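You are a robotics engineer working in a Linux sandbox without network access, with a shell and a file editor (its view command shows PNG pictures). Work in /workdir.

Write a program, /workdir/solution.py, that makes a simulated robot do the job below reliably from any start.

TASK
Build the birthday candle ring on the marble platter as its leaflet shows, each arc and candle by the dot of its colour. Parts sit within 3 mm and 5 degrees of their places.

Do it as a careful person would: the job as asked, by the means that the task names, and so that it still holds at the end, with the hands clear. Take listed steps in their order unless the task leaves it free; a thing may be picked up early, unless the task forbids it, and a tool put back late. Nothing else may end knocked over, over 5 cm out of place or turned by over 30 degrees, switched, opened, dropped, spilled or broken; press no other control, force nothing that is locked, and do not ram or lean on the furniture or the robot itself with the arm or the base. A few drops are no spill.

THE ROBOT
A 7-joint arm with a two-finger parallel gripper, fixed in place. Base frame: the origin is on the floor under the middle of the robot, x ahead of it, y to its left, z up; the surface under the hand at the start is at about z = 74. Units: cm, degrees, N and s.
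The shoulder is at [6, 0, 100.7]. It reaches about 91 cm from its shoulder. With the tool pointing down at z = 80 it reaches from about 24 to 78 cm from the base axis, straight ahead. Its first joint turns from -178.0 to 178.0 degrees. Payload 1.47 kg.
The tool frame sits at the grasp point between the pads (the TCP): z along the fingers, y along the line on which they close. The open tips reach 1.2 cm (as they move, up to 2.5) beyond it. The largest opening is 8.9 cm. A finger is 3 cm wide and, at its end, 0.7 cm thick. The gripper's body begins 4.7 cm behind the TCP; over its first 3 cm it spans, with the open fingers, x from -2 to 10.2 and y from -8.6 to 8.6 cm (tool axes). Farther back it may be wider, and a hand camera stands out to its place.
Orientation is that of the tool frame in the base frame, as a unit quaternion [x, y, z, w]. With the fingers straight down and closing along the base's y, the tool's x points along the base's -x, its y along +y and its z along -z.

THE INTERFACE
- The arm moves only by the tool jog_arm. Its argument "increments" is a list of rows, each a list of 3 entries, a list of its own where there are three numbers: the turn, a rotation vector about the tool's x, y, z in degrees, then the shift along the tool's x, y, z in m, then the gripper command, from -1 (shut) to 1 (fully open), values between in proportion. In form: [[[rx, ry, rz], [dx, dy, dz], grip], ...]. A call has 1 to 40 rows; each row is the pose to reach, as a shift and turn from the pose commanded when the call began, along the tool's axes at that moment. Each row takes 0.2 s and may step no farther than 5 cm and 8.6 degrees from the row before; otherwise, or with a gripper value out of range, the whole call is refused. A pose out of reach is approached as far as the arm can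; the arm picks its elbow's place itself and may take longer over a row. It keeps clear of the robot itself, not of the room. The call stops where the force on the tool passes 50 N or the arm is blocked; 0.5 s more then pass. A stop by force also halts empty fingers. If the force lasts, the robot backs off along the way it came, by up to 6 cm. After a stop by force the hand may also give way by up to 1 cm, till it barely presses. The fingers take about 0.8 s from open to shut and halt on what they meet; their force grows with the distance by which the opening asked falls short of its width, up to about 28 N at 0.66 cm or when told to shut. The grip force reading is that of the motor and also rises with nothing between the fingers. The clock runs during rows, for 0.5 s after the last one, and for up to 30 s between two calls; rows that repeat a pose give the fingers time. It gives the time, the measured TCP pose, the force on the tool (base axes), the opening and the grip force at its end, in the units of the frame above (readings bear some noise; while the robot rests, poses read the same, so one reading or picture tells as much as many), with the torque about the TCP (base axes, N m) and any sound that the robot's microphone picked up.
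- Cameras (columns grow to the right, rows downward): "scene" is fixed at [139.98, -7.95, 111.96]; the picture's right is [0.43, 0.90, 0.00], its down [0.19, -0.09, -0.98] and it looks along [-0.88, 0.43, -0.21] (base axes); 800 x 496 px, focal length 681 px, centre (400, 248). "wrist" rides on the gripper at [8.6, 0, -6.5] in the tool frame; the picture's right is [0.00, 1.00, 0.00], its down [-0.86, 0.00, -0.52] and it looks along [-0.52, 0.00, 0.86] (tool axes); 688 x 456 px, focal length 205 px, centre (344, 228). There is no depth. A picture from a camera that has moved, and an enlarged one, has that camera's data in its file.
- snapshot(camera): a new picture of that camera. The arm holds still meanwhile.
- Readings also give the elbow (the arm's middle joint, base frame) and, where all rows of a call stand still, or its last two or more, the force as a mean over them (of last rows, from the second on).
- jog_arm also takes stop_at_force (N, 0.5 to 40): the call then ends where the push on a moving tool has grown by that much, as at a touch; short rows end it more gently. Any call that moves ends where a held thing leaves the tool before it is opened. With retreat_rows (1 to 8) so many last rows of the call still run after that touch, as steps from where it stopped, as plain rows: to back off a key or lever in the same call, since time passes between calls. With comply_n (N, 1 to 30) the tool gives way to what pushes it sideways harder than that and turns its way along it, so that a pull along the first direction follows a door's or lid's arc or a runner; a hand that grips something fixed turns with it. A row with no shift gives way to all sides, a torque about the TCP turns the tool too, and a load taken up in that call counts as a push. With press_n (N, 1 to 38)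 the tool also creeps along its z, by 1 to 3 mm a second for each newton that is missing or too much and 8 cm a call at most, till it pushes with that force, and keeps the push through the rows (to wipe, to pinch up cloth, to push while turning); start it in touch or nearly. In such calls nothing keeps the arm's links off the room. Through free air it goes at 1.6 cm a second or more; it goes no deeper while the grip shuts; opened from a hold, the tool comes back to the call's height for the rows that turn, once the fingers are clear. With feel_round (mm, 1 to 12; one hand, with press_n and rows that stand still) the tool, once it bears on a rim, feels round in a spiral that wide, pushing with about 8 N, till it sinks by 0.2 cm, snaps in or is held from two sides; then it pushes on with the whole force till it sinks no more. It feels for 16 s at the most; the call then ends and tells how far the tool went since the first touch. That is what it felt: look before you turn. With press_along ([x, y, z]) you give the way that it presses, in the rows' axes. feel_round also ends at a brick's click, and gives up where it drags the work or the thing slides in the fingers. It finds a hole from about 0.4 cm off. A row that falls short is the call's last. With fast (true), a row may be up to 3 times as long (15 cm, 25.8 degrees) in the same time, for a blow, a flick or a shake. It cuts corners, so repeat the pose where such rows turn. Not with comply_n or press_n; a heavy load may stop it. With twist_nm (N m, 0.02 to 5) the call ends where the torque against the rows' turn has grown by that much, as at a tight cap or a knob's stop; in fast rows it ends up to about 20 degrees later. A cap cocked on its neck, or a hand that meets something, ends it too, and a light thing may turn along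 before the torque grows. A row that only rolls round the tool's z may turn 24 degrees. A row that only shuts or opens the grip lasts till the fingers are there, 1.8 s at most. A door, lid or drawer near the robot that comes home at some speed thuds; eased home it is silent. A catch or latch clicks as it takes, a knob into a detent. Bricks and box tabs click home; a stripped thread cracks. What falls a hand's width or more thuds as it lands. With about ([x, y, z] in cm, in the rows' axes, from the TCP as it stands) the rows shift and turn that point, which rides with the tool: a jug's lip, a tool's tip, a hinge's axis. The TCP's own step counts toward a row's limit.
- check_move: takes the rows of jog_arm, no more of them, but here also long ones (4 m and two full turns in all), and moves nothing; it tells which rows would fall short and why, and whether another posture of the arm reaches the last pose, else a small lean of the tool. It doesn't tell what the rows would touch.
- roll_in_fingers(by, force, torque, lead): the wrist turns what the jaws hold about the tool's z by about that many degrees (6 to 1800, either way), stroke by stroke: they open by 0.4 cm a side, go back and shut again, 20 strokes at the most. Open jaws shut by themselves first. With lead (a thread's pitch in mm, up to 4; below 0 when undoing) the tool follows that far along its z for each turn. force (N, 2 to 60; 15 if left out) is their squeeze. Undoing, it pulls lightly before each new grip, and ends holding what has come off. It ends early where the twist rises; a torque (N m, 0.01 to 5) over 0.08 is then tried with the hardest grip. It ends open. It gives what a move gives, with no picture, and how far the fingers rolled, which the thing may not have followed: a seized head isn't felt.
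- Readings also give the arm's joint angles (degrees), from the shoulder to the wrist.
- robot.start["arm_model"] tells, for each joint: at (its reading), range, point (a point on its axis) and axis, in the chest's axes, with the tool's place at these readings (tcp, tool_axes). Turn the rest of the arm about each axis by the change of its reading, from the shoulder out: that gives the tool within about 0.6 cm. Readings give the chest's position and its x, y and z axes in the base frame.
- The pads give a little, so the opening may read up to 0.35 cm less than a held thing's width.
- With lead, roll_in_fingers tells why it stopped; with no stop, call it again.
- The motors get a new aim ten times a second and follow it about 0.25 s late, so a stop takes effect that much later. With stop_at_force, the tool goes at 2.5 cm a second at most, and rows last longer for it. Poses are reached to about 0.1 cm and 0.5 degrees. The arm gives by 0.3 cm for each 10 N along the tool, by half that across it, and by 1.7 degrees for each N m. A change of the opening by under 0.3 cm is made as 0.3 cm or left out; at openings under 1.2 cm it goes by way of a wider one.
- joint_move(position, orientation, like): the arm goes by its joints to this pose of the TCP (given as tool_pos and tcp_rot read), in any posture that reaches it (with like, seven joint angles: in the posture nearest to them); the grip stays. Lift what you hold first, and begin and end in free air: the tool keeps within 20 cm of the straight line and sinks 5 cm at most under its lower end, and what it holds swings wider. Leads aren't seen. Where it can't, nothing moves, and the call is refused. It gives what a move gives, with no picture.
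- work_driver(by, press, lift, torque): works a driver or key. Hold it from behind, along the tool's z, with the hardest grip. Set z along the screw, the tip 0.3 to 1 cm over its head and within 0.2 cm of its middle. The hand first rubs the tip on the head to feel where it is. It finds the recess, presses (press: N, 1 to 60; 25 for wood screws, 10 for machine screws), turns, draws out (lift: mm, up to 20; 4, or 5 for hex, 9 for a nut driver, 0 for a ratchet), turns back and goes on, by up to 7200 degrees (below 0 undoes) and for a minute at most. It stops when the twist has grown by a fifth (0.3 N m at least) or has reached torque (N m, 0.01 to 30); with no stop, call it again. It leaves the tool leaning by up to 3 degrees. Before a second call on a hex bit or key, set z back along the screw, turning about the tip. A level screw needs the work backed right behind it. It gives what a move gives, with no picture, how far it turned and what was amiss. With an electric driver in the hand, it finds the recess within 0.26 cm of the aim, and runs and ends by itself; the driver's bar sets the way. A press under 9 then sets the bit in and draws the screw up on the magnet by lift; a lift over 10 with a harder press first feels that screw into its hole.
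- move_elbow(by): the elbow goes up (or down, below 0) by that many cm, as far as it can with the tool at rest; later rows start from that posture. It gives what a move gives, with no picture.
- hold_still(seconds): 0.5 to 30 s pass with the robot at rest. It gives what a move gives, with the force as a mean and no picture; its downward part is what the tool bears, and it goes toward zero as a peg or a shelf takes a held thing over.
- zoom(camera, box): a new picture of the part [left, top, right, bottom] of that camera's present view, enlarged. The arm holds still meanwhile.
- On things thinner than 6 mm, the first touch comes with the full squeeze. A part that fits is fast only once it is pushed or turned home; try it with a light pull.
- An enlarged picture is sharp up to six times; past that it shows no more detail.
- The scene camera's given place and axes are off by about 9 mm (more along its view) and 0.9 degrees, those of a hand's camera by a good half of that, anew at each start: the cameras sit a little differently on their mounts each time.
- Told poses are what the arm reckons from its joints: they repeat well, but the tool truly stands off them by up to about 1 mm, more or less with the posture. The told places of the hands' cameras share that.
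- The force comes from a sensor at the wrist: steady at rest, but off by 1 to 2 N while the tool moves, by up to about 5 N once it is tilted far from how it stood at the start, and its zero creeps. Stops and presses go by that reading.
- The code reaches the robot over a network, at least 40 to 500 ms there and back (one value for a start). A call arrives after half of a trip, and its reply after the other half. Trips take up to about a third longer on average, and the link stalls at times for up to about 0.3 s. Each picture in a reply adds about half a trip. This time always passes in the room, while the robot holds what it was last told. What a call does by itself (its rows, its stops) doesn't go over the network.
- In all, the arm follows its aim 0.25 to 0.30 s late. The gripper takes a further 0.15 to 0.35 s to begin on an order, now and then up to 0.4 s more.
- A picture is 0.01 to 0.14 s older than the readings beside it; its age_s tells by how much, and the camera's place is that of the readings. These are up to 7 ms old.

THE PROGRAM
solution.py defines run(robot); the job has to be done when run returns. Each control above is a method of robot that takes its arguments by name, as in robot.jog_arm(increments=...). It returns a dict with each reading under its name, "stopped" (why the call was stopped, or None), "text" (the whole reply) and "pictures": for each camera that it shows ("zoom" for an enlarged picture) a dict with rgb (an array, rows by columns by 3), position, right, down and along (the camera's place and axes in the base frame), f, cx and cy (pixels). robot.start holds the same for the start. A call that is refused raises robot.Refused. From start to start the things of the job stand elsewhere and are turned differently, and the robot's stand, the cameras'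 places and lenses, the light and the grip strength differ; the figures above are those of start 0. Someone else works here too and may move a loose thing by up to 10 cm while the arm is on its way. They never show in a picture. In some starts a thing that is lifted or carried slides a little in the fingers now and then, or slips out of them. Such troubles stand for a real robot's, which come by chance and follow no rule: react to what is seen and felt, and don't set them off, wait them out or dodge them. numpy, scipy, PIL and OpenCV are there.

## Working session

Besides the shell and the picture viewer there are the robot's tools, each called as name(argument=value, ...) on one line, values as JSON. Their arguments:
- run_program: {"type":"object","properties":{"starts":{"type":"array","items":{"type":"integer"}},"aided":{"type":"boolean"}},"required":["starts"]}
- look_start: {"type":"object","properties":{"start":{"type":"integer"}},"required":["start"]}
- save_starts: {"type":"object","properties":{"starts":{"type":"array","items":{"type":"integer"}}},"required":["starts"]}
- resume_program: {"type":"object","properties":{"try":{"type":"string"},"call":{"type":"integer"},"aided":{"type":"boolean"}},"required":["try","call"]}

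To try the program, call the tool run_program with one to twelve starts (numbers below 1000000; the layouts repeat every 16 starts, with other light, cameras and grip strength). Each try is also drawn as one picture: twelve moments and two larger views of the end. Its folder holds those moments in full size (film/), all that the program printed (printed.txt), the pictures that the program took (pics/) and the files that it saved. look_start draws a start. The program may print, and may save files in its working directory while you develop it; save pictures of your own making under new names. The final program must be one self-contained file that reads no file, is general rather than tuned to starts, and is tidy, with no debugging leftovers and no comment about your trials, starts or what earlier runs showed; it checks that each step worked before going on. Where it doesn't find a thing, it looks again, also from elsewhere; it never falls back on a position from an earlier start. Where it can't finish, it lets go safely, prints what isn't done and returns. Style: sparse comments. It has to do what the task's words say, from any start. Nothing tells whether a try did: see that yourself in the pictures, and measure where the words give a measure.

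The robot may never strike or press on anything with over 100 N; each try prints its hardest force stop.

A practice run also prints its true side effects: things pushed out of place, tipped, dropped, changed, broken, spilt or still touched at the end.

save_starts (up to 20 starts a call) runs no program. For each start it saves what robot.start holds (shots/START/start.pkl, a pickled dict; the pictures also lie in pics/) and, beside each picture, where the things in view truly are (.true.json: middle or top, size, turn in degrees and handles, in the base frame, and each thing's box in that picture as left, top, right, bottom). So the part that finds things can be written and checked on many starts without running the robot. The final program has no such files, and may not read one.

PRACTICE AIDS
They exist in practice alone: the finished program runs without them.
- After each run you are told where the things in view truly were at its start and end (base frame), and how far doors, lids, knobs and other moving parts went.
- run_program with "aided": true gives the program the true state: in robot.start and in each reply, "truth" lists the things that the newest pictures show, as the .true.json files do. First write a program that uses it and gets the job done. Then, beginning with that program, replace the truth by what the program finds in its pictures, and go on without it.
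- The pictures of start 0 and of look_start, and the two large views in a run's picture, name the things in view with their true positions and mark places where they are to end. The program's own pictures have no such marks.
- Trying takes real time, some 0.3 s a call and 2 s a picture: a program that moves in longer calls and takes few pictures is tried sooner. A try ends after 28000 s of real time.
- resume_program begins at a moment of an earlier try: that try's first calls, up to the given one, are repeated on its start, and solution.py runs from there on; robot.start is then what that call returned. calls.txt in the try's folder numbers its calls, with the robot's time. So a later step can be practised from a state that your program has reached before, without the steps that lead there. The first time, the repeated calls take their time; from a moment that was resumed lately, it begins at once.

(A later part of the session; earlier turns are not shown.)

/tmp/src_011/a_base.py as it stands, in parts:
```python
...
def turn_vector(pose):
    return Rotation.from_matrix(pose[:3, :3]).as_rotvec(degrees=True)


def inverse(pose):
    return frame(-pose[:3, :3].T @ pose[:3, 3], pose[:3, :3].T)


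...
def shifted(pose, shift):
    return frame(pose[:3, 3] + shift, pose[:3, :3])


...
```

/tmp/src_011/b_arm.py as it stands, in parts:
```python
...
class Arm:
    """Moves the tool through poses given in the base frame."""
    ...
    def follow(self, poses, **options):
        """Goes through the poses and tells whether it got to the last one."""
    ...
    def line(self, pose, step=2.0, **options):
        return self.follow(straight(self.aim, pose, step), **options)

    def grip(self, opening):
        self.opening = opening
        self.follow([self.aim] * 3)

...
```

```bash
cd /workdir && cat src/e_search.py src/f_plan.py; cat dev/z_dev.py; cat dev/chk.py
```

```text
# ---------------------------------------------------------------- searching the table

CELL = 0.5
TILT_STEPS = {"cup": 30, "stem": 20, "hat": 36, "candle": 10}
FIXED = 1e-3
ON_LEVEL = (1, 1, FIXED, FIXED, FIXED, 10)
IN_HOLE = (1, 1, FIXED, 10, 10, FIXED)
ANY_WAY = (1, 1, 1, 15, 15, 15)
FOOT_HEIGHTS = {"cup": (0.0, 0.7, 2.0), "stem": (0.0, 0.9), "hat": (0.0, 2.0), "candle": (0.0, 0.55, 2.0, 3.1)}


def orientations(kind):
    """The turns to try for a kind: the upright ones, and all others."""
    if kind not in TILT_STEPS:
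        level = [turn(Z * yaw) for yaw in range(0, 360, 6)]
        leaning = [turn(polar(side, 20)) @ yaw for side in range(0, 360, 60) for yaw in level[::2]]
        return level, leaning if kind == "arc" else []
    step = TILT_STEPS[kind]
    return [np.eye(3)], [turn(Z * yaw) @ turn(Y * tilt) for tilt in range(step, 181, step) for yaw in
                         np.linspace(0, 360, int(360 / step * np.sin(np.radians(tilt))) + 1, endpoint=False)]


@functools.lru_cache(maxsize=None)
def probes(kind):
    """Points inside a shape, the deepest one first, and points a little outside it."""
    shape = SHAPES[kind]
    points = np.random.default_rng(0).uniform(shape.points.min(0) - 1.4, shape.points.max(0) + 1.4, (6000, 3))
    distance = shape.distance(points)
    deepest = points[np.argmin(distance + 0.05 * norm(points - shape.middle))]
    return np.vstack([deepest, points[distance < -0.15][:50]]), points[abs(distance - 1.1) < 0.25][:70]


def settle(thing, level):
    """Sets a thing that nearly stands on a known surface squarely on it; returns the freedom that it has there."""
    height = min(FOOT_HEIGHTS.get(thing.kind, (0.0,)), key=lambda h: abs(level + h - thing.pose[2, 3]))
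    rise = level + height - thing.pose[2, 3]
    if thing.kind == "candle" and thing.tilt < 25 and abs(rise) < 0.5:
        thing.pose = shifted(thing.pose, thing.pose[:3, 2] * rise)
        return IN_HOLE
    if thing.tilt > (9 if thing.kind in ("cup", "hat") else 4) or abs(rise) > 0.3:
        return ANY_WAY
    rotation = turn(swing(thing.pose[:3, 2], Z)) @ thing.pose[:3, :3]
    thing.pose = frame((*(thing.middle - rotation @ thing.shape.middle)[:2], level + height), rotation)
    return ON_LEVEL


def fit_at_rest(thing, views, others, level, reach=0.3):
    freedom = settle(thing, level)
    return fit([thing], views, others, freedom, reach, frame(thing.pose[:3, 3]) if freedom is IN_HOLE else None)


def turned_over(thing):
    return thing.at(thing.pose @ frame(2 * thing.shape.middle, turn(Y * 180)))


def best_views(thing, views, count):
    def merit(view):
        return view.sees(thing.skin[::9], []).mean() * view.focal / norm(view.eye[:3, 3] - thing.middle)
    return sorted(views, key=merit, reverse=True)[:count]


class Search:
    """Finds things in the cells over the table on whose paint several views agree."""

    def __init__(self, views, centre, reach, known):
        self.views, self.level, self.known = views, centre[2], []
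        axes = spread(reach, CELL), spread(reach, CELL), np.arange(0, 14, CELL)
        self.corner = centre + [axis[0] for axis in axes]
        places = (centre + lattice(*axes)).astype(np.float32)
        votes, seen = np.zeros((len(PAINTS), len(places)), np.float32), np.zeros(len(places), np.float32)
        for view in views:
            pixels = view.project(places)
            shown = np.flatnonzero(view.within(pixels) & view.open_pixels[view.cells(pixels)])
            votes[:, shown] += view.paint_at(slice(None), pixels[shown])
            seen[shown] += 1
        self.votes = (votes / np.maximum(seen, 2.5)).reshape(len(PAINTS), *map(len, axes))
        self.votes[..., 0] = 0
        self.floor = np.zeros(self.votes.shape[1:3])
        for paint in self.votes[:len(COLOURS)]:
            bulky = ndimage.binary_opening(paint[..., 1] > 0.6, np.ones((17, 17)))
            paint[ndimage.binary_dilation(bulky, iterations=2)] = 0
        for thing in known:
            self.accept(thing)

    def erase(self, thing):
        """Clears the paint of a thing, or all that is on and behind the leaflet."""
        for name, paint in zip(PAINTS, self.votes):
            if name == thing.paint or thing.kind == "leaflet":
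                cells = np.argwhere(paint > 0.3)
                local = apply(inverse(thing.pose), self.corner + CELL * cells)
                if thing.kind == "leaflet":
                    local[:, 2] = np.maximum(local[:, 2] - 0.5, 0)
                paint[tuple(cells[thing.shape.distance(local) < 0.7].T)] = 0

    def accept(self, thing):
        self.known.append(thing)
        self.erase(thing)
        if thing.kind in ("rack", "marble", "hub", "arc", "stem"):
            columns = self.corner + CELL * lattice(*map(np.arange, self.floor.shape), [0])
            under = thing.distance(columns + Z * (thing.middle[2] - self.level)).reshape(self.floor.shape) < 1
            self.floor[under] = np.maximum(self.floor[under], thing.skin[:, 2].max() - self.level)

    def placings(self, kind, paint, rotations, near=None):
        """For each turn, the pose that covers the paint best, as (score, pose), the best first."""
        votes = self.votes[PAINTS.index(paint)]
        cells = np.argwhere(votes > 0.5)
        if near is not None:
            cells = cells[norm(self.corner + CELL * cells - near) < SHAPES[kind].radius + 1]
        inside, outside = probes(kind)
        result = []
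        for rotation in rotations:
            foot = CELL * cells[:, 2] + ((SHAPES[kind].skin - inside[0]) @ rotation[2]).min()
            resting = cells[(foot > -0.7) & (foot < self.floor[cells[:, 0], cells[:, 1]] + 0.7)]
            if not len(resting):
                continue
            offsets = np.round((np.vstack([inside, outside]) - inside[0]) @ rotation.T / CELL).astype(int)
            found = votes.take(np.ravel_multi_index((resting[:, None] + offsets).T, votes.shape, mode="clip"))
            scores = found[:len(inside)].mean(0) - found[len(inside):].mean(0)
            place = self.corner + CELL * resting[scores.argmax()]
            result.append((scores.max(), frame(place - rotation @ inside[0], rotation)))
        return sorted(result, key=first, reverse=True)

    def judge(self, thing, views):
        score = fit_part(thing, views, self.known, ANY_WAY, 0.8)
        witnesses = sum(agreement(gather_edges([thing], [view], self.known, 0.1)) > 0.4 for view in views)
        return score * self.rests(thing) * min(1, witnesses / 3) + 0.08 * (thing.tilt < 20), thing

    def refine(self, kind, paint, placings):
        """The best fit that starts from one of the placings, as (agreement, thing)."""
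        things = [Thing(kind, paint, pose) for _, pose in placings]
        views = best_views(things[0], self.views, 6)
        shifts = lattice(*[spread(0.6, 0.3)] * 3)
        ranked = []
        for thing in things:
            scores = rim_scores(thing, shifts, views, self.known, 0.3)
            ranked.append((scores.max(), thing.at(shifted(thing.pose, shifts[scores.argmax()]))))
        ranked.sort(key=first, reverse=True)
        best = max((self.judge(thing, views) for _, thing in ranked[:3]), key=first)
        if kind in TILT_STEPS and best[0] > 0.3 and best[1].tilt > 25:
            best = max(best, self.judge(turned_over(best[1]), views), key=first)
        return best

    def rests(self, thing):
        """Whether the thing touches the table or another thing, without being sunk into one."""
        skin = thing.skin
        gaps = [skin[:, 2].min() - self.level]
        for other in self.known:
            if other.kind == thing.kind and norm(other.middle - thing.middle) < 1.2:
                return False
            in_hole = other.kind == "leaflet" or other.kind == "rack" and thing.tilt < 25 and gaps[0] > 0.1
            gaps.append(max(other.distance(skin).min(), 0 if in_hole else -1))
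        return abs(min(gaps)) < 0.4 or thing.kind == "candle" and thing.tilt < 25 and abs(gaps[0]) < 1

    def candidate(self, kind, paint):
        """The best fit at the likeliest place that is left, as (agreement, thing), or None."""
        upright, tilted = orientations(kind)
        placings = self.placings(kind, paint, upright)[:2]
        fits = [self.refine(kind, paint, placings)] if placings else []
        if not fits or fits[0][0] < 0.78 or fits[0][1].tilt > 15:
            near = apply(placings[0][1], probes(kind)[0][0]) if placings and kind == "cup" else None
            others = self.placings(kind, paint, tilted, near)[:48 if kind == "cup" else 20]
            fits += [self.refine(kind, paint, others)] if others else []
            placings = sorted(placings + others, key=first, reverse=True)
        if not fits:
            return None
        self.erase(Thing(kind, paint, placings[0][1]))
        return max(fits, key=first)

    def find(self, kind, paint):
        untouched = self.votes[PAINTS.index(paint)].copy()
        best, thing = 0.55, None
        for _ in range(8):
            found = self.candidate(kind, paint)
            if found and found[0] > best:
                best, thing = found
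            if not found or best > 0.75:
                break
        self.votes[PAINTS.index(paint)] = untouched
        if thing is None:
            return None
        fit_at_rest(thing, best_views(thing, self.views, 6), self.known, self.level)
        log("found", thing, best)
        self.accept(thing)
        return thing


def textured_points(views):
    """Places where features that two views share lie."""
    sift, matcher = cv2.SIFT_create(contrastThreshold=0.02), cv2.BFMatcher(crossCheck=True)
    features = []
    for view in views:
        keys, marks = sift.detectAndCompute(cv2.cvtColor(view.rgb, cv2.COLOR_RGB2GRAY), np.uint8(view.open_pixels))
        if len(keys) > 10:
            features.append((view.eye[:3, 3], view.rays([key.pt for key in keys]), marks))
    points = [np.zeros((0, 3))]
    for (eye_a, rays_a, marks_a), (eye_b, rays_b, marks_b) in itertools.combinations(features, 2):
        matches = [match for match in matcher.match(marks_a, marks_b) if match.distance < 260]
        a, b = rays_a[[m.queryIdx for m in matches]], rays_b[[m.trainIdx for m in matches]]
        normal = np.cross(a, b)
        along = (np.cross(eye_b - eye_a, b) * normal).sum(1) / np.maximum(norm(normal) ** 2, 1e-9)
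        meet = (abs(unit(normal) @ (eye_b - eye_a)) < 0.25) & (norm(normal) > 0.2) & (along > 10)
        points.append((eye_a + a * along[:, None])[meet])
    return np.concatenate(points)


def densest(points, axis, width):
    """The most points that lie in a slice of that width across the axis."""
    points = points[np.argsort(points[:, axis])]
    counts = np.searchsorted(points[:, axis], points[:, axis] + width) - np.arange(len(points))
    return points[counts.argmax():][:counts.max()] if len(points) else points


def find_leaflet(views, centre):
    """The leaning leaflet, from the plane in which most of the printed features lie, or None."""
    points = np.unique(np.round((textured_points(views) - centre) / 0.2), axis=0) * 0.2
    points = points[(abs(points[:, 2] - 15) < 12) & (abs(norm(points[:, :2]) - 38) < 26)]
    most, best = 30, None
    for yaw in azimuth(centre) + spread(75, 1):
        rotation = turn(Z * yaw) @ turn(Y * (LEAFLET_LEAN - 90))
        local = densest(densest(points @ rotation, 2, 0.7), 1, LEAFLET_WIDTH - 2)
        if len(local) > most:
            most, best = len(local), (rotation, local)
    if best is None:
        return None
    rotation, local = best
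    face = rotation @ (0, np.percentile(local[:, 1], (1, 99)).mean(), np.median(local[:, 2]))
    face += rotation[:, 0] * (LEAFLET_HEIGHT / 2 - face[2] / rotation[2, 0])
    log("leaflet", most, centre + face, bearing(rotation[:, 0]) - 90, np.ptp(np.percentile(local[:, 1], (1, 99))))
    return Thing("leaflet", None, frame(centre + face - 1.8 * rotation[:, 2], rotation))


# ---------------------------------------------------------------- planning

# Places to grip: width between the pads, height on the part, least height of the fingertips, extra cost.
Site = collections.namedtuple("Site", "width height lowest cost")
SITES = {"arc": [Site(4.39, 1.7, 1.3, 0)],
         "stem": [Site(2.8, 1.88, 1.25, 0), Site(2.75, 2.8, 1.25, 2), Site(0.8, 5.65, 5.08, 3)],
         "hat": [Site(4.98, 0.8, 0.16, 0), Site(4.98, 0.8, -np.inf, 2)],
         "cup": [Site(1.6, 2.45, 1.84, 0), Site(3.2, 1.63, -np.inf, 4)],
         "candle": [Site(1.2, 6.5, 4.9, 0), Site(1.2, 5.2, 3.0, 1), Site(1.2, 8.3, 6.0, 1)]}
MOST_TILT = 68
REST_TILTS = {"arc": [0], "stem": [95], "hat": [55, 68], "cup": [66, 125], "candle": [90]}
JOINT_DEPTHS = {"arc": 2.0, "stem": 1.1, "hat": 0.9, "cup": 1.3, "candle": 2.3}
# hold is the tool's pose in the part's frame, put its pose with the part at the target.
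Plan = collections.namedtuple("Plan", "cost site hold opening target put")


class World:
    """What is known of the things on the table."""

    def __init__(self):
        self.platter, self.fixtures, self.loose, self.vacated = [], [], [], []
        self.dot_angles, self.seated = {}, {}

    def set_platter(self, pose, angles):
        self.dot_angles = dict(zip(COLOURS, angles))
        self.platter = [Thing("marble", None, pose), Thing("hub", "wood", pose)]
        for colour, angle in self.dot_angles.items():
            self.platter += [Thing("dot", colour, pose @ frame(polar(angle, DOT_CIRCLE, HUB_TOP))),
                             Thing("pin", "yellow", pose @ frame(polar(angle + PIN_FROM_DOT, RING_MIDDLE, MARBLE_TOP)))]
        for step, thing in self.seated.items():
            thing.pose = self.seat(step)

    @property
    def centre(self):
        return self.platter[0].pose[:3, 3]

    @property
    def level(self):
        return self.centre[2] if self.platter else NOMINAL_TABLE

    @property
    def built(self):
        return self.platter + list(self.seated.values())

    @property
    def things(self):
        return self.built + self.fixtures + self.loose

    def seat(self, step):
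        """Where the leaflet wants the part of a step, which is a kind and the colour of its dot."""
        kind, colour = step
        angle = self.dot_angles.get(colour, 0)
        place = {"arc": Z * MARBLE_TOP, "stem": Z * 2.1, "hat": Z * 7.1,
                 "cup": polar(angle, RING_MIDDLE, 2.7), "candle": polar(angle, RING_MIDDLE, 3.1)}[kind]
        return self.platter[0].pose @ frame(place, turn(Z * (angle - 45)))

    def resting_places(self, thing, tilt, lift):
        """Poses on free parts of the table from which an awkwardly lying part is easier to take."""
        ring = polar(np.arange(0, 360, 20)[:, None], np.array([0, 3, 6]), 1).reshape(-1, 3)
        free = sorted((spot for spot in self.vacated if self.room(spot + ring, skip=thing) > 1),
                      key=lambda spot: abs(norm((spot - SHOULDER)[:2]) - 45) - 5 * self.room(spot + 2 * ring, skip=thing))
        places = {}
        for index, (spot, aside) in enumerate(itertools.product(free[:2], (-110, 110))):
            rotation = turn(Z * (azimuth(spot) + aside)) @ turn(Y * tilt)
            lying = thing.at(frame(spot - rotation @ thing.shape.middle, rotation))
            if rotation[:2, 2] @ (spot - self.centre)[:2] >= 0:
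                places[index] = shifted(lying.pose, Z * (self.level + lift - lying.skin[:, 2].min()))
        return places

    def room(self, points, extra=0.0, skip=None):
        """The least distance, up to 3 cm, from the points to a thing."""
        least, extra = 3.0, np.broadcast_to(extra, len(points))
        low, high = points.min(0), points.max(0)
        things = [thing for thing in self.things if thing is not skip]
        for thing in things + [Thing("wick", None, thing.pose) for thing in things if thing.kind == "candle"]:
            middle, radius = thing.middle, thing.shape.radius + 3.7
            if norm(middle - np.clip(middle, low, high)) < radius:
                least = min(least, (thing.distance(points) - extra).min())
        return least

    def hand_room(self, pose, gap, skip=None):
        """The room that the hand and wrist have to the things, and to the table."""
        points, extra = hand_skin(round(gap, 1))
        points = np.vstack([apply(pose, points), wrist(pose) + WRIST_SKIN])
        extra = np.concatenate([extra, np.zeros(len(WRIST_SKIN))])
        return self.room(points, extra, skip), (points[:, 2] - extra).min() - self.level


WRIST_SKIN = 7.5 * unit(lattice(*[np.linspace(-1, 1, 4)] * 3))


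def effort(pose, centre):
    """How awkward a pose of the tool is; infinite where the arm cannot take it."""
    tilt, twist = tilt_and_twist(pose)
    stretch = norm(wrist(pose) - SHOULDER)
    if norm(tilt) > MOST_TILT or abs(twist) > 150 or not 11.5 < stretch < 63.6:
        return np.inf
    overhang = max(0.0, norm((apply(pose, MOUNT[:3, 3]) - centre)[:2]) - 30)
    return (norm(tilt) / 30) ** 2 + (twist / 130) ** 4 + (twist / 200) ** 2 + max(0, stretch - 60) / 3 + overhang / 4


@functools.lru_cache(maxsize=None)
def holds(kind):
    """Ways to hold a kind, as (cost, site, pose of the tool in the part's frame)."""
    result = []
    if kind == "arc":
        for site, angle, side, lean in itertools.product(SITES[kind], range(22, 76, 6), (90, -90), spread(14, 7)):
            tips = polar(angle, 7.6, site.lowest + 1.5 * np.sin(np.radians(abs(lean))))
            result.append((((angle - 46) / 25) ** 2 + abs(lean) / 2, site,
                           frame(tips, pointing_down(angle + side, lean)) @ frame(-Z * tip_reach(site.width))))
        return result
    # The part touches the pads `inset` from their lower side and `depth` from their ends.
    for site, lean, inset in itertools.product(SITES[kind], spread(132, 6), (2.6, 2.1, 1.5, 1.2, 0.9, 0.6, 0.43)):
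        sine, cosine = np.sin(np.radians(abs(lean))), np.cos(np.radians(lean))
        deepest = min(1.5, (site.height - site.lowest - inset * sine + min(0, 3 * cosine)) / max(cosine, 0.01))
        for depth in {depth for depth in (deepest, 0.8, 0.35) if 0.34 < depth <= deepest}:
            contact = np.array([np.copysign(1, lean) * (inset - 1.5), 0, tip_reach(site.width) - depth])
            result.append((site.cost + 0.4 / min(inset, 3 - inset) + 0.6 / depth, site,
                           frame(Z * site.height, pointing_down(0, lean)) @ frame(-contact)))
    return result


def centred(in_hand, height):
    """A round part's pose in the tool frame once the pads have closed on it at that height."""
    rotation = turn(swing(in_hand[:3, 2], in_hand[:3, 2] * (1, 0, 1))) @ in_hand[:3, :3]
    return frame(apply(in_hand, Z * height) * (1, 0, 1) - height * rotation[:, 2], rotation)


def spins(kind, pose):
    """Turns about its own axis that leave a part as it is; they include those that set its y level."""
    if kind == "arc":
        return [np.eye(4)]
    return [frame(rotation=turn(Z * (bearing(pose[2, :2]) + angle))) for angle in range(0, 360, 15)]


def tightness(world, pose, thing, width, plays):
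    """The cost of coming straight down to the pose with the best play between the pads, and that opening."""
    best = np.inf, width
    for play in plays:
        room, over_table = world.hand_room(pose, width + play, thing)
        if over_table < 0.06:
            break
        if room > 0:
            room = min([room] + [world.hand_room(shifted(pose, Z * rise), width + play, thing)[0] for rise in (2, 5)])
        room = min(room, play / 2)
        if room > -0.1:
            best = min(best, (12 * max(0.0, 0.7 - room) ** 2 + 40 * max(0.0, 0.15 - room), width + play))
        if room > 0.45:
            break
    return best


def best_poses(world, poses, thing, width, plays):
    """The three cheapest of the poses, as (cost, index, opening)."""
    ranked = []
    for cost, index in sorted((effort(pose, world.centre), index) for index, pose in enumerate(poses)):
        if cost == np.inf or len(ranked) >= 3 and cost > ranked[0][0]:
            break
        extra, opening = tightness(world, poses[index], thing, width, plays)
        if extra < np.inf:
            ranked = sorted(ranked + [(cost + extra, index, opening)])
    return ranked[:3]


def ways_to_put(world, thing, width, hold, targets):
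    """The cheapest ways to bring a held part to each of the targets, as (cost, target's key, tool pose)."""
    ways = []
    for key, target in targets.items():
        poses = [target @ spin @ hold for spin in spins(thing.kind, target)]
        length = norm(target[:3, 3] - thing.middle) / 8
        ways += [(cost + length, key, poses[index]) for cost, index, _ in best_poses(world, poses, thing, width, [0.9])]
    return ways


def plans(world, thing, targets):
    """Ways to take the thing to one of the targets, the cheapest first."""
    turns = spins(thing.kind, thing.pose)
    ends = [np.array([pose @ spin for spin in spins(thing.kind, pose)]) for pose in (thing.pose, *targets.values())]

    def rough_cost(way):
        tilts = [np.degrees(np.arccos(np.clip(-(poses @ way[2])[:, 2, 2].min(), -1, 1))) for poses in ends[:2]]
        return way[0] + np.square(tilts).sum() / 30 ** 2 if max(tilts) < MOST_TILT else np.inf

    result, usable = [], 0
    for cost, site, hold in sorted((way for way in holds(thing.kind) if rough_cost(way) < np.inf), key=rough_cost):
        takes = best_poses(world, ends[0] @ hold, thing, site.width, (1.5, 0.9, 0.6, 0.4))
        puts = ways_to_put(world, thing, site.width, hold, targets) if takes else []
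        result += [Plan(cost + take_cost + put_cost, site, turns[index] @ hold, opening, key, put)
                   for (take_cost, index, opening), (put_cost, key, put) in itertools.product(takes, puts)]
        usable += bool(puts)
        if usable >= (18 if thing.kind == "arc" else 4) and min(plan.cost for plan in result) < 7 + usable / 2:
            break
    return sorted(result, key=lambda plan: plan.cost)




import time as _time, pickle as _pickle
_LOG = None
_EVENTS = []
_COUNT = [0]
def _show(x):
    if isinstance(x, Thing):
        return f"<{x.paint} {x.kind} {_show(x.pose[:3, 3])} t{x.tilt:.1f} b{bearing(x.pose[:3, 2] if x.kind != 'arc' else x.pose[:3, 0]):.0f}>"
    if isinstance(x, np.ndarray) and x.shape == (4, 4):
        return _show(x[:3, 3]) + "r" + str(np.round(turn_vector(x), 1).tolist()).replace(" ", "")
    if isinstance(x, np.ndarray):
        return str(np.round(x, 2).tolist()).replace(" ", "")
    if isinstance(x, (float, np.floating)):
        return f"{x:.2f}"
    return str(x)
def log(*a):
    line = " ".join(map(_show, a))
    if _LOG:
        _LOG.write(f"[{_COUNT[0]} {_time.process_time():.0f}s] {line}\n"); _LOG.flush()
    elif VERBOSE[0]:
        print(line)
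VERBOSE = [False]
def keep(name, **k):
    def pack(v):
        if isinstance(v, View):
            d = {a: b for a, b in v.__dict__.items() if a not in ("balanced", "contrast", "paints", "open_pixels", "rgb", "lens")}
            return ("view", d, cv2.imencode(".png", v.rgb)[1], dict(v.lens.__dict__))
        if isinstance(v, Thing):
            return ("thing", v.kind, v.paint, v.pose.copy())
        if isinstance(v, list):
            return [pack(x) for x in v]
        return v
    if _LOG:
        _EVENTS.append((name, _COUNT[0], {a: pack(b) for a, b in k.items()}))
if "run" in globals():
    _run = run
    class _Robot:
        def __init__(self, r):
            self.r = r; self.start = r.start; self.Refused = r.Refused; self.truth = None
        def __getattr__(self, n):
            def call(**k):
                _COUNT[0] += 1
                reply = getattr(self.r, n)(**k)
                if reply.get("stopped"):
                    log("STOP", reply["stopped"], np.array(reply["contact_force"]))
                if n in ("zoom", "snapshot"):
                    self.truth = reply.get("truth")
                return reply
            return call
    DROPS = {}
    _travel = Builder.travel
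    _rng = []
    def _dropping(self, end):
        if self.held and DROPS.get(self.held.kind, 0) > 0 and self.held.at(self.taken_from).tilt < 10 and self.setbacks == 0:
            DROPS[self.held.kind] -= 1
            _rng or _rng.append(np.random.default_rng(int(abs(self.world.centre[0]) * 1e4)))
            way = self.route(end)
            self.arm.follow(way[:_rng[0].integers(4, 10)])
            log("TEST DROP", self.held.at(self.arm.pose @ self.in_hand))
            self.arm.grip(self.arm.gap + 1.5)
            self.arm.grip(0.0)
            raise Trouble("test drop")
        _travel(self, end)
    Builder.travel = _dropping
    def run(robot):
        global _LOG
        _LOG = open("log.txt", "w")
        try:
            _run(_Robot(robot))
        finally:
            _pickle.dump(_EVENTS, open("events.pkl", "wb"))
import sys,re,glob
for d in sorted(glob.glob(f'/workdir/runs/{sys.argv[1]}_*')):
    L=open(d+'/log.txt').read().split('\n'); print('==',d.split('/')[-1],L[-2][:12],open(d+'/printed.txt').read()[-300:].strip())
    for l in L:
        if re.search(sys.argv[2] if len(sys.argv)>2 else 'TROUBLE|SLID|gone|left the tool|felt',l): print('  ',re.sub(r' \d+s\]',']',l)[:int(sys.argv[3]) if len(sys.argv)>3 else 130])
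```

```bash
cd /workdir && ls runs | tail -8; d=$(ls -d runs/011_*24*); awk -F'[][ ]' '$2>=124 && $2<=140' $d/log.txt | cut -c1-200; sed -n 128,140p $d/calls.txt | cut -c1-300
```

```text
010_start4
010_start7
011_start18
011_start22
011_start24
011_start25
011_start27
011_start30
[124 39s] gap 4.37 [-0.09,-0.08,0.19]
[125 39s] gripped 0.68 [0.07,-0.01,-0.0]r[0.0,0.0,0.2]
[125 39s] route [2,2,2,2,2,2,3,5,6,6,6,6,6,6,6,6,6,6,6]
[127 39s] joints [42,13,23,126,-7,42,-69] [13.0,8.99,128.19] [26.47,42.69,83.23]
[128 39s] platter 0.69 [-0.03,0.02,0.0]
[130 40s] hold 4.37 0 0.96 0.99 [0.0,-0.01,-0.0]r[0.1,-0.0,0.2] 
[132 40s] STOP stopped in row 7: the force on the tool changed by as much as was asked; the commanded pose now lies on the row's line, as far along as the tool got [-0.1,-0.3,-0.4]
[132 40s] pushed [0.03,0.05,1.8] [-0.1,-0.3,-0.4]
[133 40s] felt [-0.09,-0.2,-0.09] [0.72,-0.11,6.8]
[135 40s] TROUBLE [('arc', 'green')] the hand did not come clear
[138 40s] swung [38,0,27,118,0,62,0] [65,0,0,118,0,62,0] [0.02,0.02,-0.0]r[-0.1,-0.2,0.2]
[140 40s] swung [35,-31,1,159,1,24,-1] [35,-31,0,159,0,24,0] [-0.03,0.05,0.07]r[0.0,-0.2,0.0]
128 198.8 s snapshot
129 199.4 s zoom
130 199.7 s zoom
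131 201.2 s jog_arm
132 203.4 s jog_arm
133 221.7 s jog_arm
134 223.8 s jog_arm
135 225.6 s jog_arm
136 226.8 s jog_arm
137 228.6 s jog_arm
138 231.0 s joint_move
139 233.1 s jog_arm
140 234.8 s joint_move
```

```bash
cd /workdir && d=$(ls -d runs/011_*30*); awk -F'[][ ]' '($2>=72 && $2<=82) || ($2>=120 && $2<=136)' $d/log.txt | cut -c1-200; d=$(ls -d runs/011_*27*); head -20 $d/log.txt | cut -c1-160
```

```text
[73 19s] PLAN <red arc [5.13,41.34,73.94] t0.0 b33> ('arc', 'red') 6.25 5.89 [0.0,70.0] [0.0,53.0]
[75 19s] joints [78,16,10,124,-4,40,-67] [7.81,12.8,127.49] [8.07,48.35,81.58]
[76 19s] look <red arc [5.12,41.37,73.94] t0.0 b33> 0.87 [-0.01,0.02,0.0]
[79 19s] STOP stopped in row 8: the force on the tool changed by as much as was asked; the commanded pose now lies on the row's line, as far along as the tool got [0.2,-0.5,-0.1]
[79 19s] TROUBLE [('arc', 'red')] the fingers met something on their way down
[82 19s] swung [75,3,13,114,-1,62,0] [88,3,0,114,0,62,0] [-0.01,0.06,-0.02]r[0.2,-0.0,-0.1]
[120 31s] gripped 0.87 [-0.04,0.07,-0.0]r[0.0,-0.0,-0.4]
[120 31s] route [2,2,2,4,4,4,4,6,6,6,6,6,6,6,6,6,6,6]
[122 31s] joints [64,36,-1,89,0,55,105] [15.31,19.3,121.3] [33.24,55.14,83.18]
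[123 32s] platter 0.82 [0.01,0.03,-0.0]
[125 32s] hold 4.36 0 1.26 1.28 [-0.01,0.01,0.01]r[0.1,-0.1,-0.0] 
[127 32s] STOP stopped in row 12: the force on the tool changed by as much as was asked; the commanded pose now lies on the row's line, as far along as the tool got [-0.3,-0.5,-1.6]
[127 32s] pushed [-0.04,0.04,1.14] [-0.3,-0.5,-1.6]
[128 32s] felt [0.04,-0.37,-0.03] [-0.34,-0.31,6.07]
[133 32s] swung [57,6,7,111,-1,63,1] [63,6,0,111,0,63,0] [0.02,0.04,-0.01]r[0.1,0.2,0.2]
[133 32s] sits ('arc', 'red') 0.91 0.44 0.60
[134 32s] sits ('arc', 'red') 0.87 0.46 0.66
[134 32s] TROUBLE [('arc', 'red')] the part does not sit as it should
[3 0s] swung [-81,-19,-3,120,-1,79,1] [-85,-19,0,120,0,79,0] [-0.01,-0.02,0.02]r[0.1,-0.1,-0.2]
[5 0s] swung [-84,-32,-1,149,-1,33,1] [-85,-32,0,149,0,33,0] [0.03,0.04,0.02]r[-0.1,-0.1,-0.0]
[7 0s] swung [-70,-32,0,149,0,33,0] [-70,-32,0,149,0,33,0] [0.02,0.01,0.04]r[-0.2,-0.1,-0.1]
[9 0s] swung [-44,-32,0,149,0,33,1] [-45,-32,0,149,0,33,0] [-0.0,-0.08,0.03]r[-0.0,0.1,0.1]
[11 1s] swung [-98,-32,-2,149,-2,33,1] [-100,-32,0,149,0,33,0] [-0.05,-0.06,-0.02]r[0.1,-0.1,-0.1]
[13 1s] swung [-98,-32,-2,149,-2,33,1] [-100,-32,0,149,0,33,0] [-0.03,-0.04,0.02]r[0.1,0.0,-0.1]
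[15 1s] swung [-98,-32,-2,149,-2,33,1] [-100,-32,0,149,0,33,0] [-0.03,-0.05,0.02]r[0.1,0.0,-0.1]
[17 1s] swung [-4,-32,0,149,0,33,0] [-5,-32,0,149,0,33,0] [0.02,0.02,0.03]r[-0.2,-0.1,-0.1]
[18 1s] TROUBLE [] the platter is not to be seen
[21 1s] swung [-4,-11,0,120,0,71,0] [-5,-11,0,120,0,71,0] [0.01,0.08,0.01]r[-0.2,0.1,-0.2]
[23 1s] swung [-4,-32,-1,149,0,33,0] [-5,-32,0,149,0,33,0] [-0.04,0.1,-0.0]r[0.2,0.0,-0.1]
[25 1s] swung [10,-32,0,149,0,33,0] [10,-32,0,149,0,33,0] [-0.01,0.03,0.02]r[-0.2,0.0,0.1]
[27 1s] swung [34,-32,1,149,0,33,0] [35,-32,0,149,0,33,0] [-0.0,-0.03,-0.04]r[-0.3,-0.1,-0.3]
[29 1s] swung [-20,-32,0,149,0,33,0] [-20,-32,0,149,0,33,0] [-0.01,0.05,0.04]r[0.0,-0.0,0.1]
[33 1s] joints [-43,-13,14,135,3,57,97] [5.82,1.89,130.38] [40.48,-19.04,93.6]
[38 1s] joints [-20,-12,-8,135,-2,57,-98] [4.49,-0.31,130.4] [40.48,-19.04,93.6]
[42 1s] joints [-33,-12,4,136,1,57,-1] [5.09,0.9,130.4] [40.48,-19.04,93.6]
[44 1s] swung [-55,-31,-1,159,0,24,0] [-56,-31,0,159,0,24,0] [0.09,0.1,-0.03]r[0.1,-0.0,0.3]
[46 1s] swung [-23,-31,0,159,0,23,0] [-23,-31,0,159,0,24,0] [0.02,0.05,0.03]r[-0.2,0.2,0.0]
[48 1s] swung [10,-31,0,159,0,24,0] [10,-31,0,159,0,24,0] [-0.04,0.04,0.01]r[-0.1,-0.2,0.0]
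```

```bash
cd /workdir && d=runs/011_start24; ls $d; ls $d/pics | sed -n 1,400p | grep -E '^1[23]' | head -40
```

```text
calls.txt
events.pkl
film
film.png
log.txt
pics
printed.txt
solution.py
122_zoom.json
122_zoom.png
126_wrist.json
126_wrist.png
127_zoom.json
127_zoom.png
128_zoom.json
128_zoom.png
134_zoom.json
134_zoom.png
```

```bash
cd /workdir && cat > solution.py <<'E'
def run(robot):
    print(robot.start["text"][:900])
E
```

```text
(no output)
```

resume_program(try="011_start24", call=135)

```text
start 24: the program ran to its end; ended at 226 s after 0 calls; force stops 0; side effects: none; picture: runs/012_start24/film.png
truly, at the start (base frame, cm): round marble platter middle [31.5, 48.3, 75.7], turned 3.0 degrees; red wooden arc middle [10.8, 47.9, 75.0], turned 45.0 degrees; brass candle cup middle [38.7, 30.6, 75.4], turned -38.0 degrees; red candle middle [55.3, 38.3, 80.0], turned 0.0 degrees; yellow wooden arc middle [10.6, 32.2, 75.0], turned 42.0 degrees; brass candle cup middle [60.3, 37.8, 75.4], turned -96.0 degrees; yellow candle middle [55.3, 47.5, 80.0], turned 0.0 degrees; green wooden arc middle [8.5, 55.7, 75.0], turned 50.0 degrees; brass candle cup middle [59.8, 26.9, 75.4], turned 32.0 degrees; green candle middle [55.3, 33.7, 80.0], turned 0.0 degrees; blue wooden arc middle [9.7, 38.5, 75.0], turned 39.0 degrees; brass candle cup middle [58.4, 59.7, 75.4], turned -23.0 degrees; blue candle middle [55.3, 42.9, 80.0], turned 0.0 degrees; toadstool stem middle [54.6, 66.8, 76.9], turned 32.0 degrees; toadstool hat middle [27.0, 31.1, 75.2], turned -17.0 degrees; candle rack middle [52.5, 43.0, 75.0], turned 0.0 degrees
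truly, at the end (base frame, cm): round marble platter middle [31.5, 48.3, 75.7], turned 3.0 degrees; red wooden arc middle [35.4, 53.4, 77.0], turned 3.0 degrees; brass candle cup middle [38.7, 30.6, 75.4], turned -38.0 degrees; red candle middle [55.3, 38.3, 80.0], turned 0.0 degrees; yellow wooden arc middle [26.3, 52.2, 77.0], turned 93.0 degrees; brass candle cup middle [60.3, 37.8, 75.4], turned -96.0 degrees; yellow candle middle [55.3, 47.5, 80.0], turned 0.0 degrees; green wooden arc middle [27.5, 43.1, 77.0], turned -176.0 degrees; brass candle cup middle [59.8, 26.9, 75.4], turned 32.0 degrees; green candle middle [55.3, 33.7, 80.0], turned 0.0 degrees; blue wooden arc middle [36.6, 44.3, 77.0], turned -87.0 degrees; brass candle cup middle [58.4, 59.7, 75.4], turned -23.0 degrees; blue candle middle [55.3, 42.9, 80.0], turned 0.0 degrees; toadstool stem middle [54.6, 66.8, 76.9], turned 32.0 degrees; toadstool hat middle [27.0, 31.1, 75.2], turned -17.0 degrees; candle rack middle [52.5, 43.0, 75.0], turned 0.0 degrees
clock: 225.6
tool_pos: [25.39, 42.41, 82.98]
tcp_rot: [0.333, 0.943, -0.002, -0.001]
contact_force: [-0.4, 0.0, -0.2]
torque: [0.0, -0.05, 0.01]
finger_gap: 5.28
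gripper_force: 0.1
joint angles: [40.8, 12.2, 24.9, 127.9, -7.7, 41.5, -70.1]
elbow: [12.8, 8.79, 128.31]
joints allow a turn about the tool's z of: [250.0, -140.0]
chest position: [0.01, 0.0, 100.7]
chest axes: [[1.0, 0.0, 0.0], [0.0, 1.0, 0.0], [0.0, 0.0, 1.0]]
```

resume_program(try="011_start24", call=133)

```text
start 24: the program ran to its end; ended at 222 s after 0 calls; force stops 0; side effects: cr arc green is still touched; picture: runs/013_start24/film.png
truly, at the start (base frame, cm): round marble platter middle [31.5, 48.3, 75.7], turned 3.0 degrees; red wooden arc middle [10.8, 47.9, 75.0], turned 45.0 degrees; brass candle cup middle [38.7, 30.6, 75.4], turned -38.0 degrees; red candle middle [55.3, 38.3, 80.0], turned 0.0 degrees; yellow wooden arc middle [10.6, 32.2, 75.0], turned 42.0 degrees; brass candle cup middle [60.3, 37.8, 75.4], turned -96.0 degrees; yellow candle middle [55.3, 47.5, 80.0], turned 0.0 degrees; green wooden arc middle [8.5, 55.7, 75.0], turned 50.0 degrees; brass candle cup middle [59.8, 26.9, 75.4], turned 32.0 degrees; green candle middle [55.3, 33.7, 80.0], turned 0.0 degrees; blue wooden arc middle [9.7, 38.5, 75.0], turned 39.0 degrees; brass candle cup middle [58.4, 59.7, 75.4], turned -23.0 degrees; blue candle middle [55.3, 42.9, 80.0], turned 0.0 degrees; toadstool stem middle [54.6, 66.8, 76.9], turned 32.0 degrees; toadstool hat middle [27.0, 31.1, 75.2], turned -17.0 degrees; candle rack middle [52.5, 43.0, 75.0], turned 0.0 degrees
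truly, at the end (base frame, cm): round marble platter middle [31.5, 48.3, 75.7], turned 3.0 degrees; red wooden arc middle [35.5, 53.4, 77.0], turned 4.0 degrees; brass candle cup middle [38.7, 30.6, 75.4], turned -38.0 degrees; red candle middle [55.3, 38.3, 80.0], turned 0.0 degrees; yellow wooden arc middle [26.3, 52.2, 77.0], turned 93.0 degrees; brass candle cup middle [60.3, 37.8, 75.4], turned -96.0 degrees; yellow candle middle [55.3, 47.5, 80.0], turned 0.0 degrees; green wooden arc middle [27.5, 43.1, 77.0], turned -176.0 degrees; brass candle cup middle [59.8, 26.9, 75.4], turned 32.0 degrees; green candle middle [55.3, 33.7, 80.0], turned 0.0 degrees; blue wooden arc middle [36.7, 44.4, 77.0], turned -86.0 degrees; brass candle cup middle [58.4, 59.7, 75.4], turned -23.0 degrees; blue candle middle [55.3, 42.9, 80.0], turned 0.0 degrees; toadstool stem middle [54.6, 66.8, 76.9], turned 32.0 degrees; toadstool hat middle [27.0, 31.1, 75.2], turned -17.0 degrees; candle rack middle [52.5, 43.0, 75.0], turned 0.0 degrees
clock: 221.7
tool_pos: [26.38, 42.48, 79.59]
tcp_rot: [0.34, 0.94, 0.008, 0.003]
contact_force: [12.5, 0.4, 6.3]
mean force: [0.72, -0.11, 6.8]
torque: [0.1, -0.15, -0.23]
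finger_gap: 4.37
gripper_force: 27.8
joint angles: [41.9, 16.8, 22.4, 128.7, -11.3, 35.3, -67.5]
elbow: [14.39, 10.3, 127.31]
joints allow a turn about the tool's z of: [280.0, -140.0]
the tool went since the first touch: [-0.11, -0.23, -0.09]
chest position: [0.03, -0.01, 100.7]
chest axes: [[1.0, 0.0, -0.0002], [0.0, 1.0, 0.0001], [0.0002, -0.0001, 1.0]]
```

```bash
cd /workdir && for d in runs/011_*; do echo == $d; grep -E 'pushed|felt' $d/log.txt | sed -E 's/^\[[0-9]+ [0-9]+s\] //' | awk '{printf "%s%s ", ($1=="felt"?"F":""), $2} END {print ""}'; done; awk -F'[][ ]' '($2>=108 && $2<=121)' runs/011_start30/log.txt | grep -vE 'found|swung' | cut -c1-170
```

```text
== runs/011_start18
[0.0,0.04,-0.0] [-0.0,0.04,0.02] [-0.0,0.05,0.0] [0.03,-0.01,-0.0] [-0.03,0.02,-0.0] [-0.01,0.07,-0.03] [-0.01,0.07,-0.02] [0.02,0.04,0.0] [0.03,0.01,0.02] [0.09,0.08,0.01] [0.03,0.02,0.03] [0.0,0.04,0.06] [0.07,-0.04,-0.05] [0.01,0.08,0.0] 
== runs/011_start22
[-0.01,-0.03,0.06] [-0.12,0.0,0.52] F[-0.04,0.08,-0.07] [-0.05,0.11,0.48] F[-0.0,0.16,-0.12] [0.05,-0.05,1.87] F[-0.11,0.08,-0.12] [0.03,-0.03,-0.02] [0.04,-0.0,0.0] [0.03,-0.04,-0.02] [0.03,-0.02,-0.0] [-0.05,-0.03,-0.01] [0.02,0.0,0.01] [0.04,-0.05,0.06] [0.05,-0.05,0.02] [0.04,-0.06,0.02] [-0.01,-0.02,-0.02] 
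== runs/011_start24
[-0.0,0.11,0.02] [0.02,0.05,-0.01] [0.07,0.07,-0.01] [0.03,0.05,1.8] F[-0.09,-0.2,-0.09] [-0.0,0.06,-0.05] [-0.01,0.02,-0.02] [0.02,0.04,-0.03] [0.02,0.05,-0.05] [0.04,0.04,0.0] [0.04,0.1,-0.01] [0.01,0.03,-0.02] [0.01,0.01,-0.01] [-0.05,0.03,-0.05] [0.02,0.06,-0.01] 
== runs/011_start25
[-0.02,0.06,-0.03] [0.0,0.05,-0.03] [-0.01,-0.0,-0.03] [-0.04,0.02,0.08] [0.04,0.02,0.01] [0.02,0.09,-0.03] [0.05,0.06,0.02] [0.03,0.04,0.02] [0.04,0.02,-0.01] [0.01,0.02,-0.01] [-0.02,0.01,-0.05] [-0.0,0.04,0.03] [0.04,0.08,-0.02] [0.05,0.03,0.01] 
== runs/011_start27
[0.08,0.02,-0.0] [0.01,-0.03,-0.0] [0.05,-0.0,0.03] [-0.01,-0.03,-0.01] [0.04,0.05,-0.06] [0.09,-0.02,-0.02] [0.07,-0.06,-0.03] [0.01,-0.05,-0.05] [-0.0,-0.07,0.0] [0.03,-0.02,-0.01] [0.05,-0.0,0.01] [0.01,-0.07,-0.06] [0.1,-0.06,0.02] [0.06,-0.02,0.02] 
== runs/011_start30
[-0.04,0.05,-0.0] [-0.04,0.04,1.14] F[0.04,-0.37,-0.03] [-0.11,-0.06,0.47] F[-0.2,0.08,-0.04] [0.03,-0.0,-0.04] [0.02,0.05,-0.02] [0.01,0.03,-0.06] [-0.0,0.08,-0.01] [0.01,0.02,-0.03] [-0.0,0.06,-0.02] [0.0,0.05,-0.02] [0.01,0.06,0.02] [-0.0,0.01,0.04] [0.06,0.04,0.01] [0.04,0.03,-0.01] 
[110 21s] tracked 0.88 [28.18,49.47,73.94]r[0.0,-0.0,125.2]
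[110 21s] sits ('arc', 'yellow') 0.84 0.06 0.26
[110 24s] leaflet 281 [26.92,76.91,87.19] -4.15 35.19
[112 31s] PLAN <red arc [-2.03,40.31,73.94] t0.0 b33> ('arc', 'red') 8.04 5.89 [0.0,-99.0] [0.0,-106.0]
[114 31s] joints [86,16,14,124,-6,40,104] [5.6,13.1,127.4] [-2.1,47.91,81.58]
[115 31s] look <red arc [-2.06,40.26,73.94] t0.0 b33> 0.91 [-0.03,-0.05,0.0]
[118 31s] at grasp [0.0,0.01,0.03]r[-0.2,-0.2,0.1] [0.6,0.1,-0.7]
[119 31s] gap 4.36 [0.25,-0.21,-0.63]
[120 31s] gripped 0.87 [-0.04,0.07,-0.0]r[0.0,-0.0,-0.4]
[120 31s] route [2,2,2,4,4,4,4,6,6,6,6,6,6,6,6,6,6,6]
```

```bash
cd /workdir && grep -E 'pushed|felt' runs/011_start22/log.txt | head -8; cat src/a_base.py src/b_arm.py > solution.py; cat >> solution.py <<'E'
def log(*a): pass
def run(robot):
    arm = Arm(robot); arm.opening = 0.0
    p0 = arm.pose.copy()
    def show(n): print(n, np.round(arm.pose[:3,3]-p0[:3,3],2), np.round(turn_vector(inverse(p0)@arm.pose),1), arm.reply["contact_force"], arm.reply["torque"], arm.reply["clock"], str(arm.reply["stopped"])[:40])
    show("start")
    for f in (8, 14):
        arm.line(shifted(p0, -Z*0.85), 0.15, stop_at_force=f); show("push")
    arm.follow([arm.aim]*5, press_n=12, comply_n=2); show("press")
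    arm.follow([arm.aim]*5, comply_n=1); show("relax")
    arm.aim = arm.pose
    arm.grip(arm.gap+0.9); show("open")
    a = arm.aim
    arm.line(shifted(a, Z*4), 1.0); show("up")
E
```

```text
[102 36s] pushed [-0.01,-0.03,0.06] [-0.4,0.6,0.3]
[124 38s] pushed [-0.12,0.0,0.52] [-0.3,0.3,1.0]
[125 38s] felt [-0.04,0.08,-0.07] [-1.69,1.78,5.92]
[149 39s] pushed [-0.05,0.11,0.48] [0.0,0.4,-0.2]
[150 39s] felt [-0.0,0.16,-0.12] [-0.54,1.98,6.67]
[173 40s] pushed [0.05,-0.05,1.87] [-0.5,0.5,-0.7]
[174 40s] felt [-0.11,0.08,-0.12] [-1.41,1.54,5.08]
[196 42s] pushed [0.03,-0.03,-0.02] [-2.2,1.9,6.1]
```

resume_program(try="011_start22", call=124)

```text
start 22: the program ran to its end; ended at 197 s after 6 calls; force stops 0; side effects: none; picture: runs/014_start22/film.png
truly, at the start (base frame, cm): round marble platter middle [39.5, -32.7, 75.7], turned -90.0 degrees; red wooden arc middle [45.6, -10.1, 75.0], turned -43.0 degrees; brass candle cup middle [41.7, -60.5, 75.4], turned 46.0 degrees; red candle middle [34.4, -54.5, 80.0], turned -85.0 degrees; yellow wooden arc middle [27.5, -9.4, 75.0], turned -52.0 degrees; brass candle cup middle [34.3, -60.5, 75.4], turned 38.0 degrees; yellow candle middle [43.6, -53.8, 80.0], turned -85.0 degrees; green wooden arc middle [52.1, -12.2, 75.0], turned -48.0 degrees; brass candle cup middle [22.9, -55.6, 75.4], turned -116.0 degrees; green candle middle [29.9, -54.9, 80.0], turned -85.0 degrees; blue wooden arc middle [35.8, -9.4, 75.0], turned -31.0 degrees; brass candle cup middle [56.6, -39.6, 75.4], turned -129.0 degrees; blue candle middle [39.0, -54.2, 80.0], turned -85.0 degrees; toadstool stem middle [55.6, -46.2, 76.9], turned 52.0 degrees; toadstool hat middle [22.9, -37.4, 75.2], turned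 -69.0 degrees; candle rack middle [38.9, -51.4, 75.0], turned -85.0 degrees
truly, at the end (base frame, cm): round marble platter middle [39.5, -32.7, 75.7], turned -90.0 degrees; red wooden arc middle [44.4, -36.9, 77.0], turned -89.0 degrees; brass candle cup middle [41.7, -60.5, 75.4], turned 46.0 degrees; red candle middle [34.4, -54.5, 80.0], turned -85.0 degrees; yellow wooden arc middle [43.7, -27.8, 77.0], turned 0.0 degrees; brass candle cup middle [34.3, -60.5, 75.4], turned 38.0 degrees; yellow candle middle [43.6, -53.8, 80.0], turned -85.0 degrees; green wooden arc middle [52.1, -12.2, 75.0], turned -48.0 degrees; brass candle cup middle [22.9, -55.6, 75.4], turned -116.0 degrees; green candle middle [29.9, -54.9, 80.0], turned -85.0 degrees; blue wooden arc middle [35.8, -9.4, 75.0], turned -31.0 degrees; brass candle cup middle [56.6, -39.6, 75.4], turned -129.0 degrees; blue candle middle [39.0, -54.2, 80.0], turned -85.0 degrees; toadstool stem middle [55.6, -46.2, 76.9], turned 52.0 degrees; toadstool hat middle [22.9, -37.4, 75.2], turned -69.0 degrees; candle rack middle [38.9, -51.4, 75.0], turned -85.0 degrees
start [0. 0. 0.] [0. 0. 0.] [-0.3, 0.3, 1.0] [-0.07, 0.11, 0.01] 185.7 stopped in row 16: the force on the tool
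push [ 0.03 -0.01  0.  ] [-0.2 -0.1 -0.1] [-0.5, 0.5, 0.4] [0.0, 0.02, 0.04] 187.5 stopped in row 5: the force on the tool 
push [ 0.06  0.02 -0.03] [-0.1  0.1 -0.1] [0.0, 0.8, 0.1] [-0.04, 0.07, 0.01] 189.5 stopped in row 6: the force on the tool 
press [ 0.04  0.02 -0.04] [ 0.2  0.1 -0.3] [-0.1, 1.5, 10.0] [-0.06, 0.19, 0.04] 191.2 None
relax [ 0.03  0.02 -0.05] [ 0.2  0.2 -0.3] [0.0, 1.3, 9.9] [-0.07, 0.22, 0.07] 192.9 None
open [ 0.03  0.04 -0.08] [ 0.3  0.3 -0.2] [0.2, 0.4, -0.3] [-0.05, 0.02, 0.0] 195.0 None
up [-0.06  0.18  3.34] [-0.4  0.  -0.2] [0.2, 0.3, -0.3] [-0.04, 0.02, -0.01] 196.5 None
```

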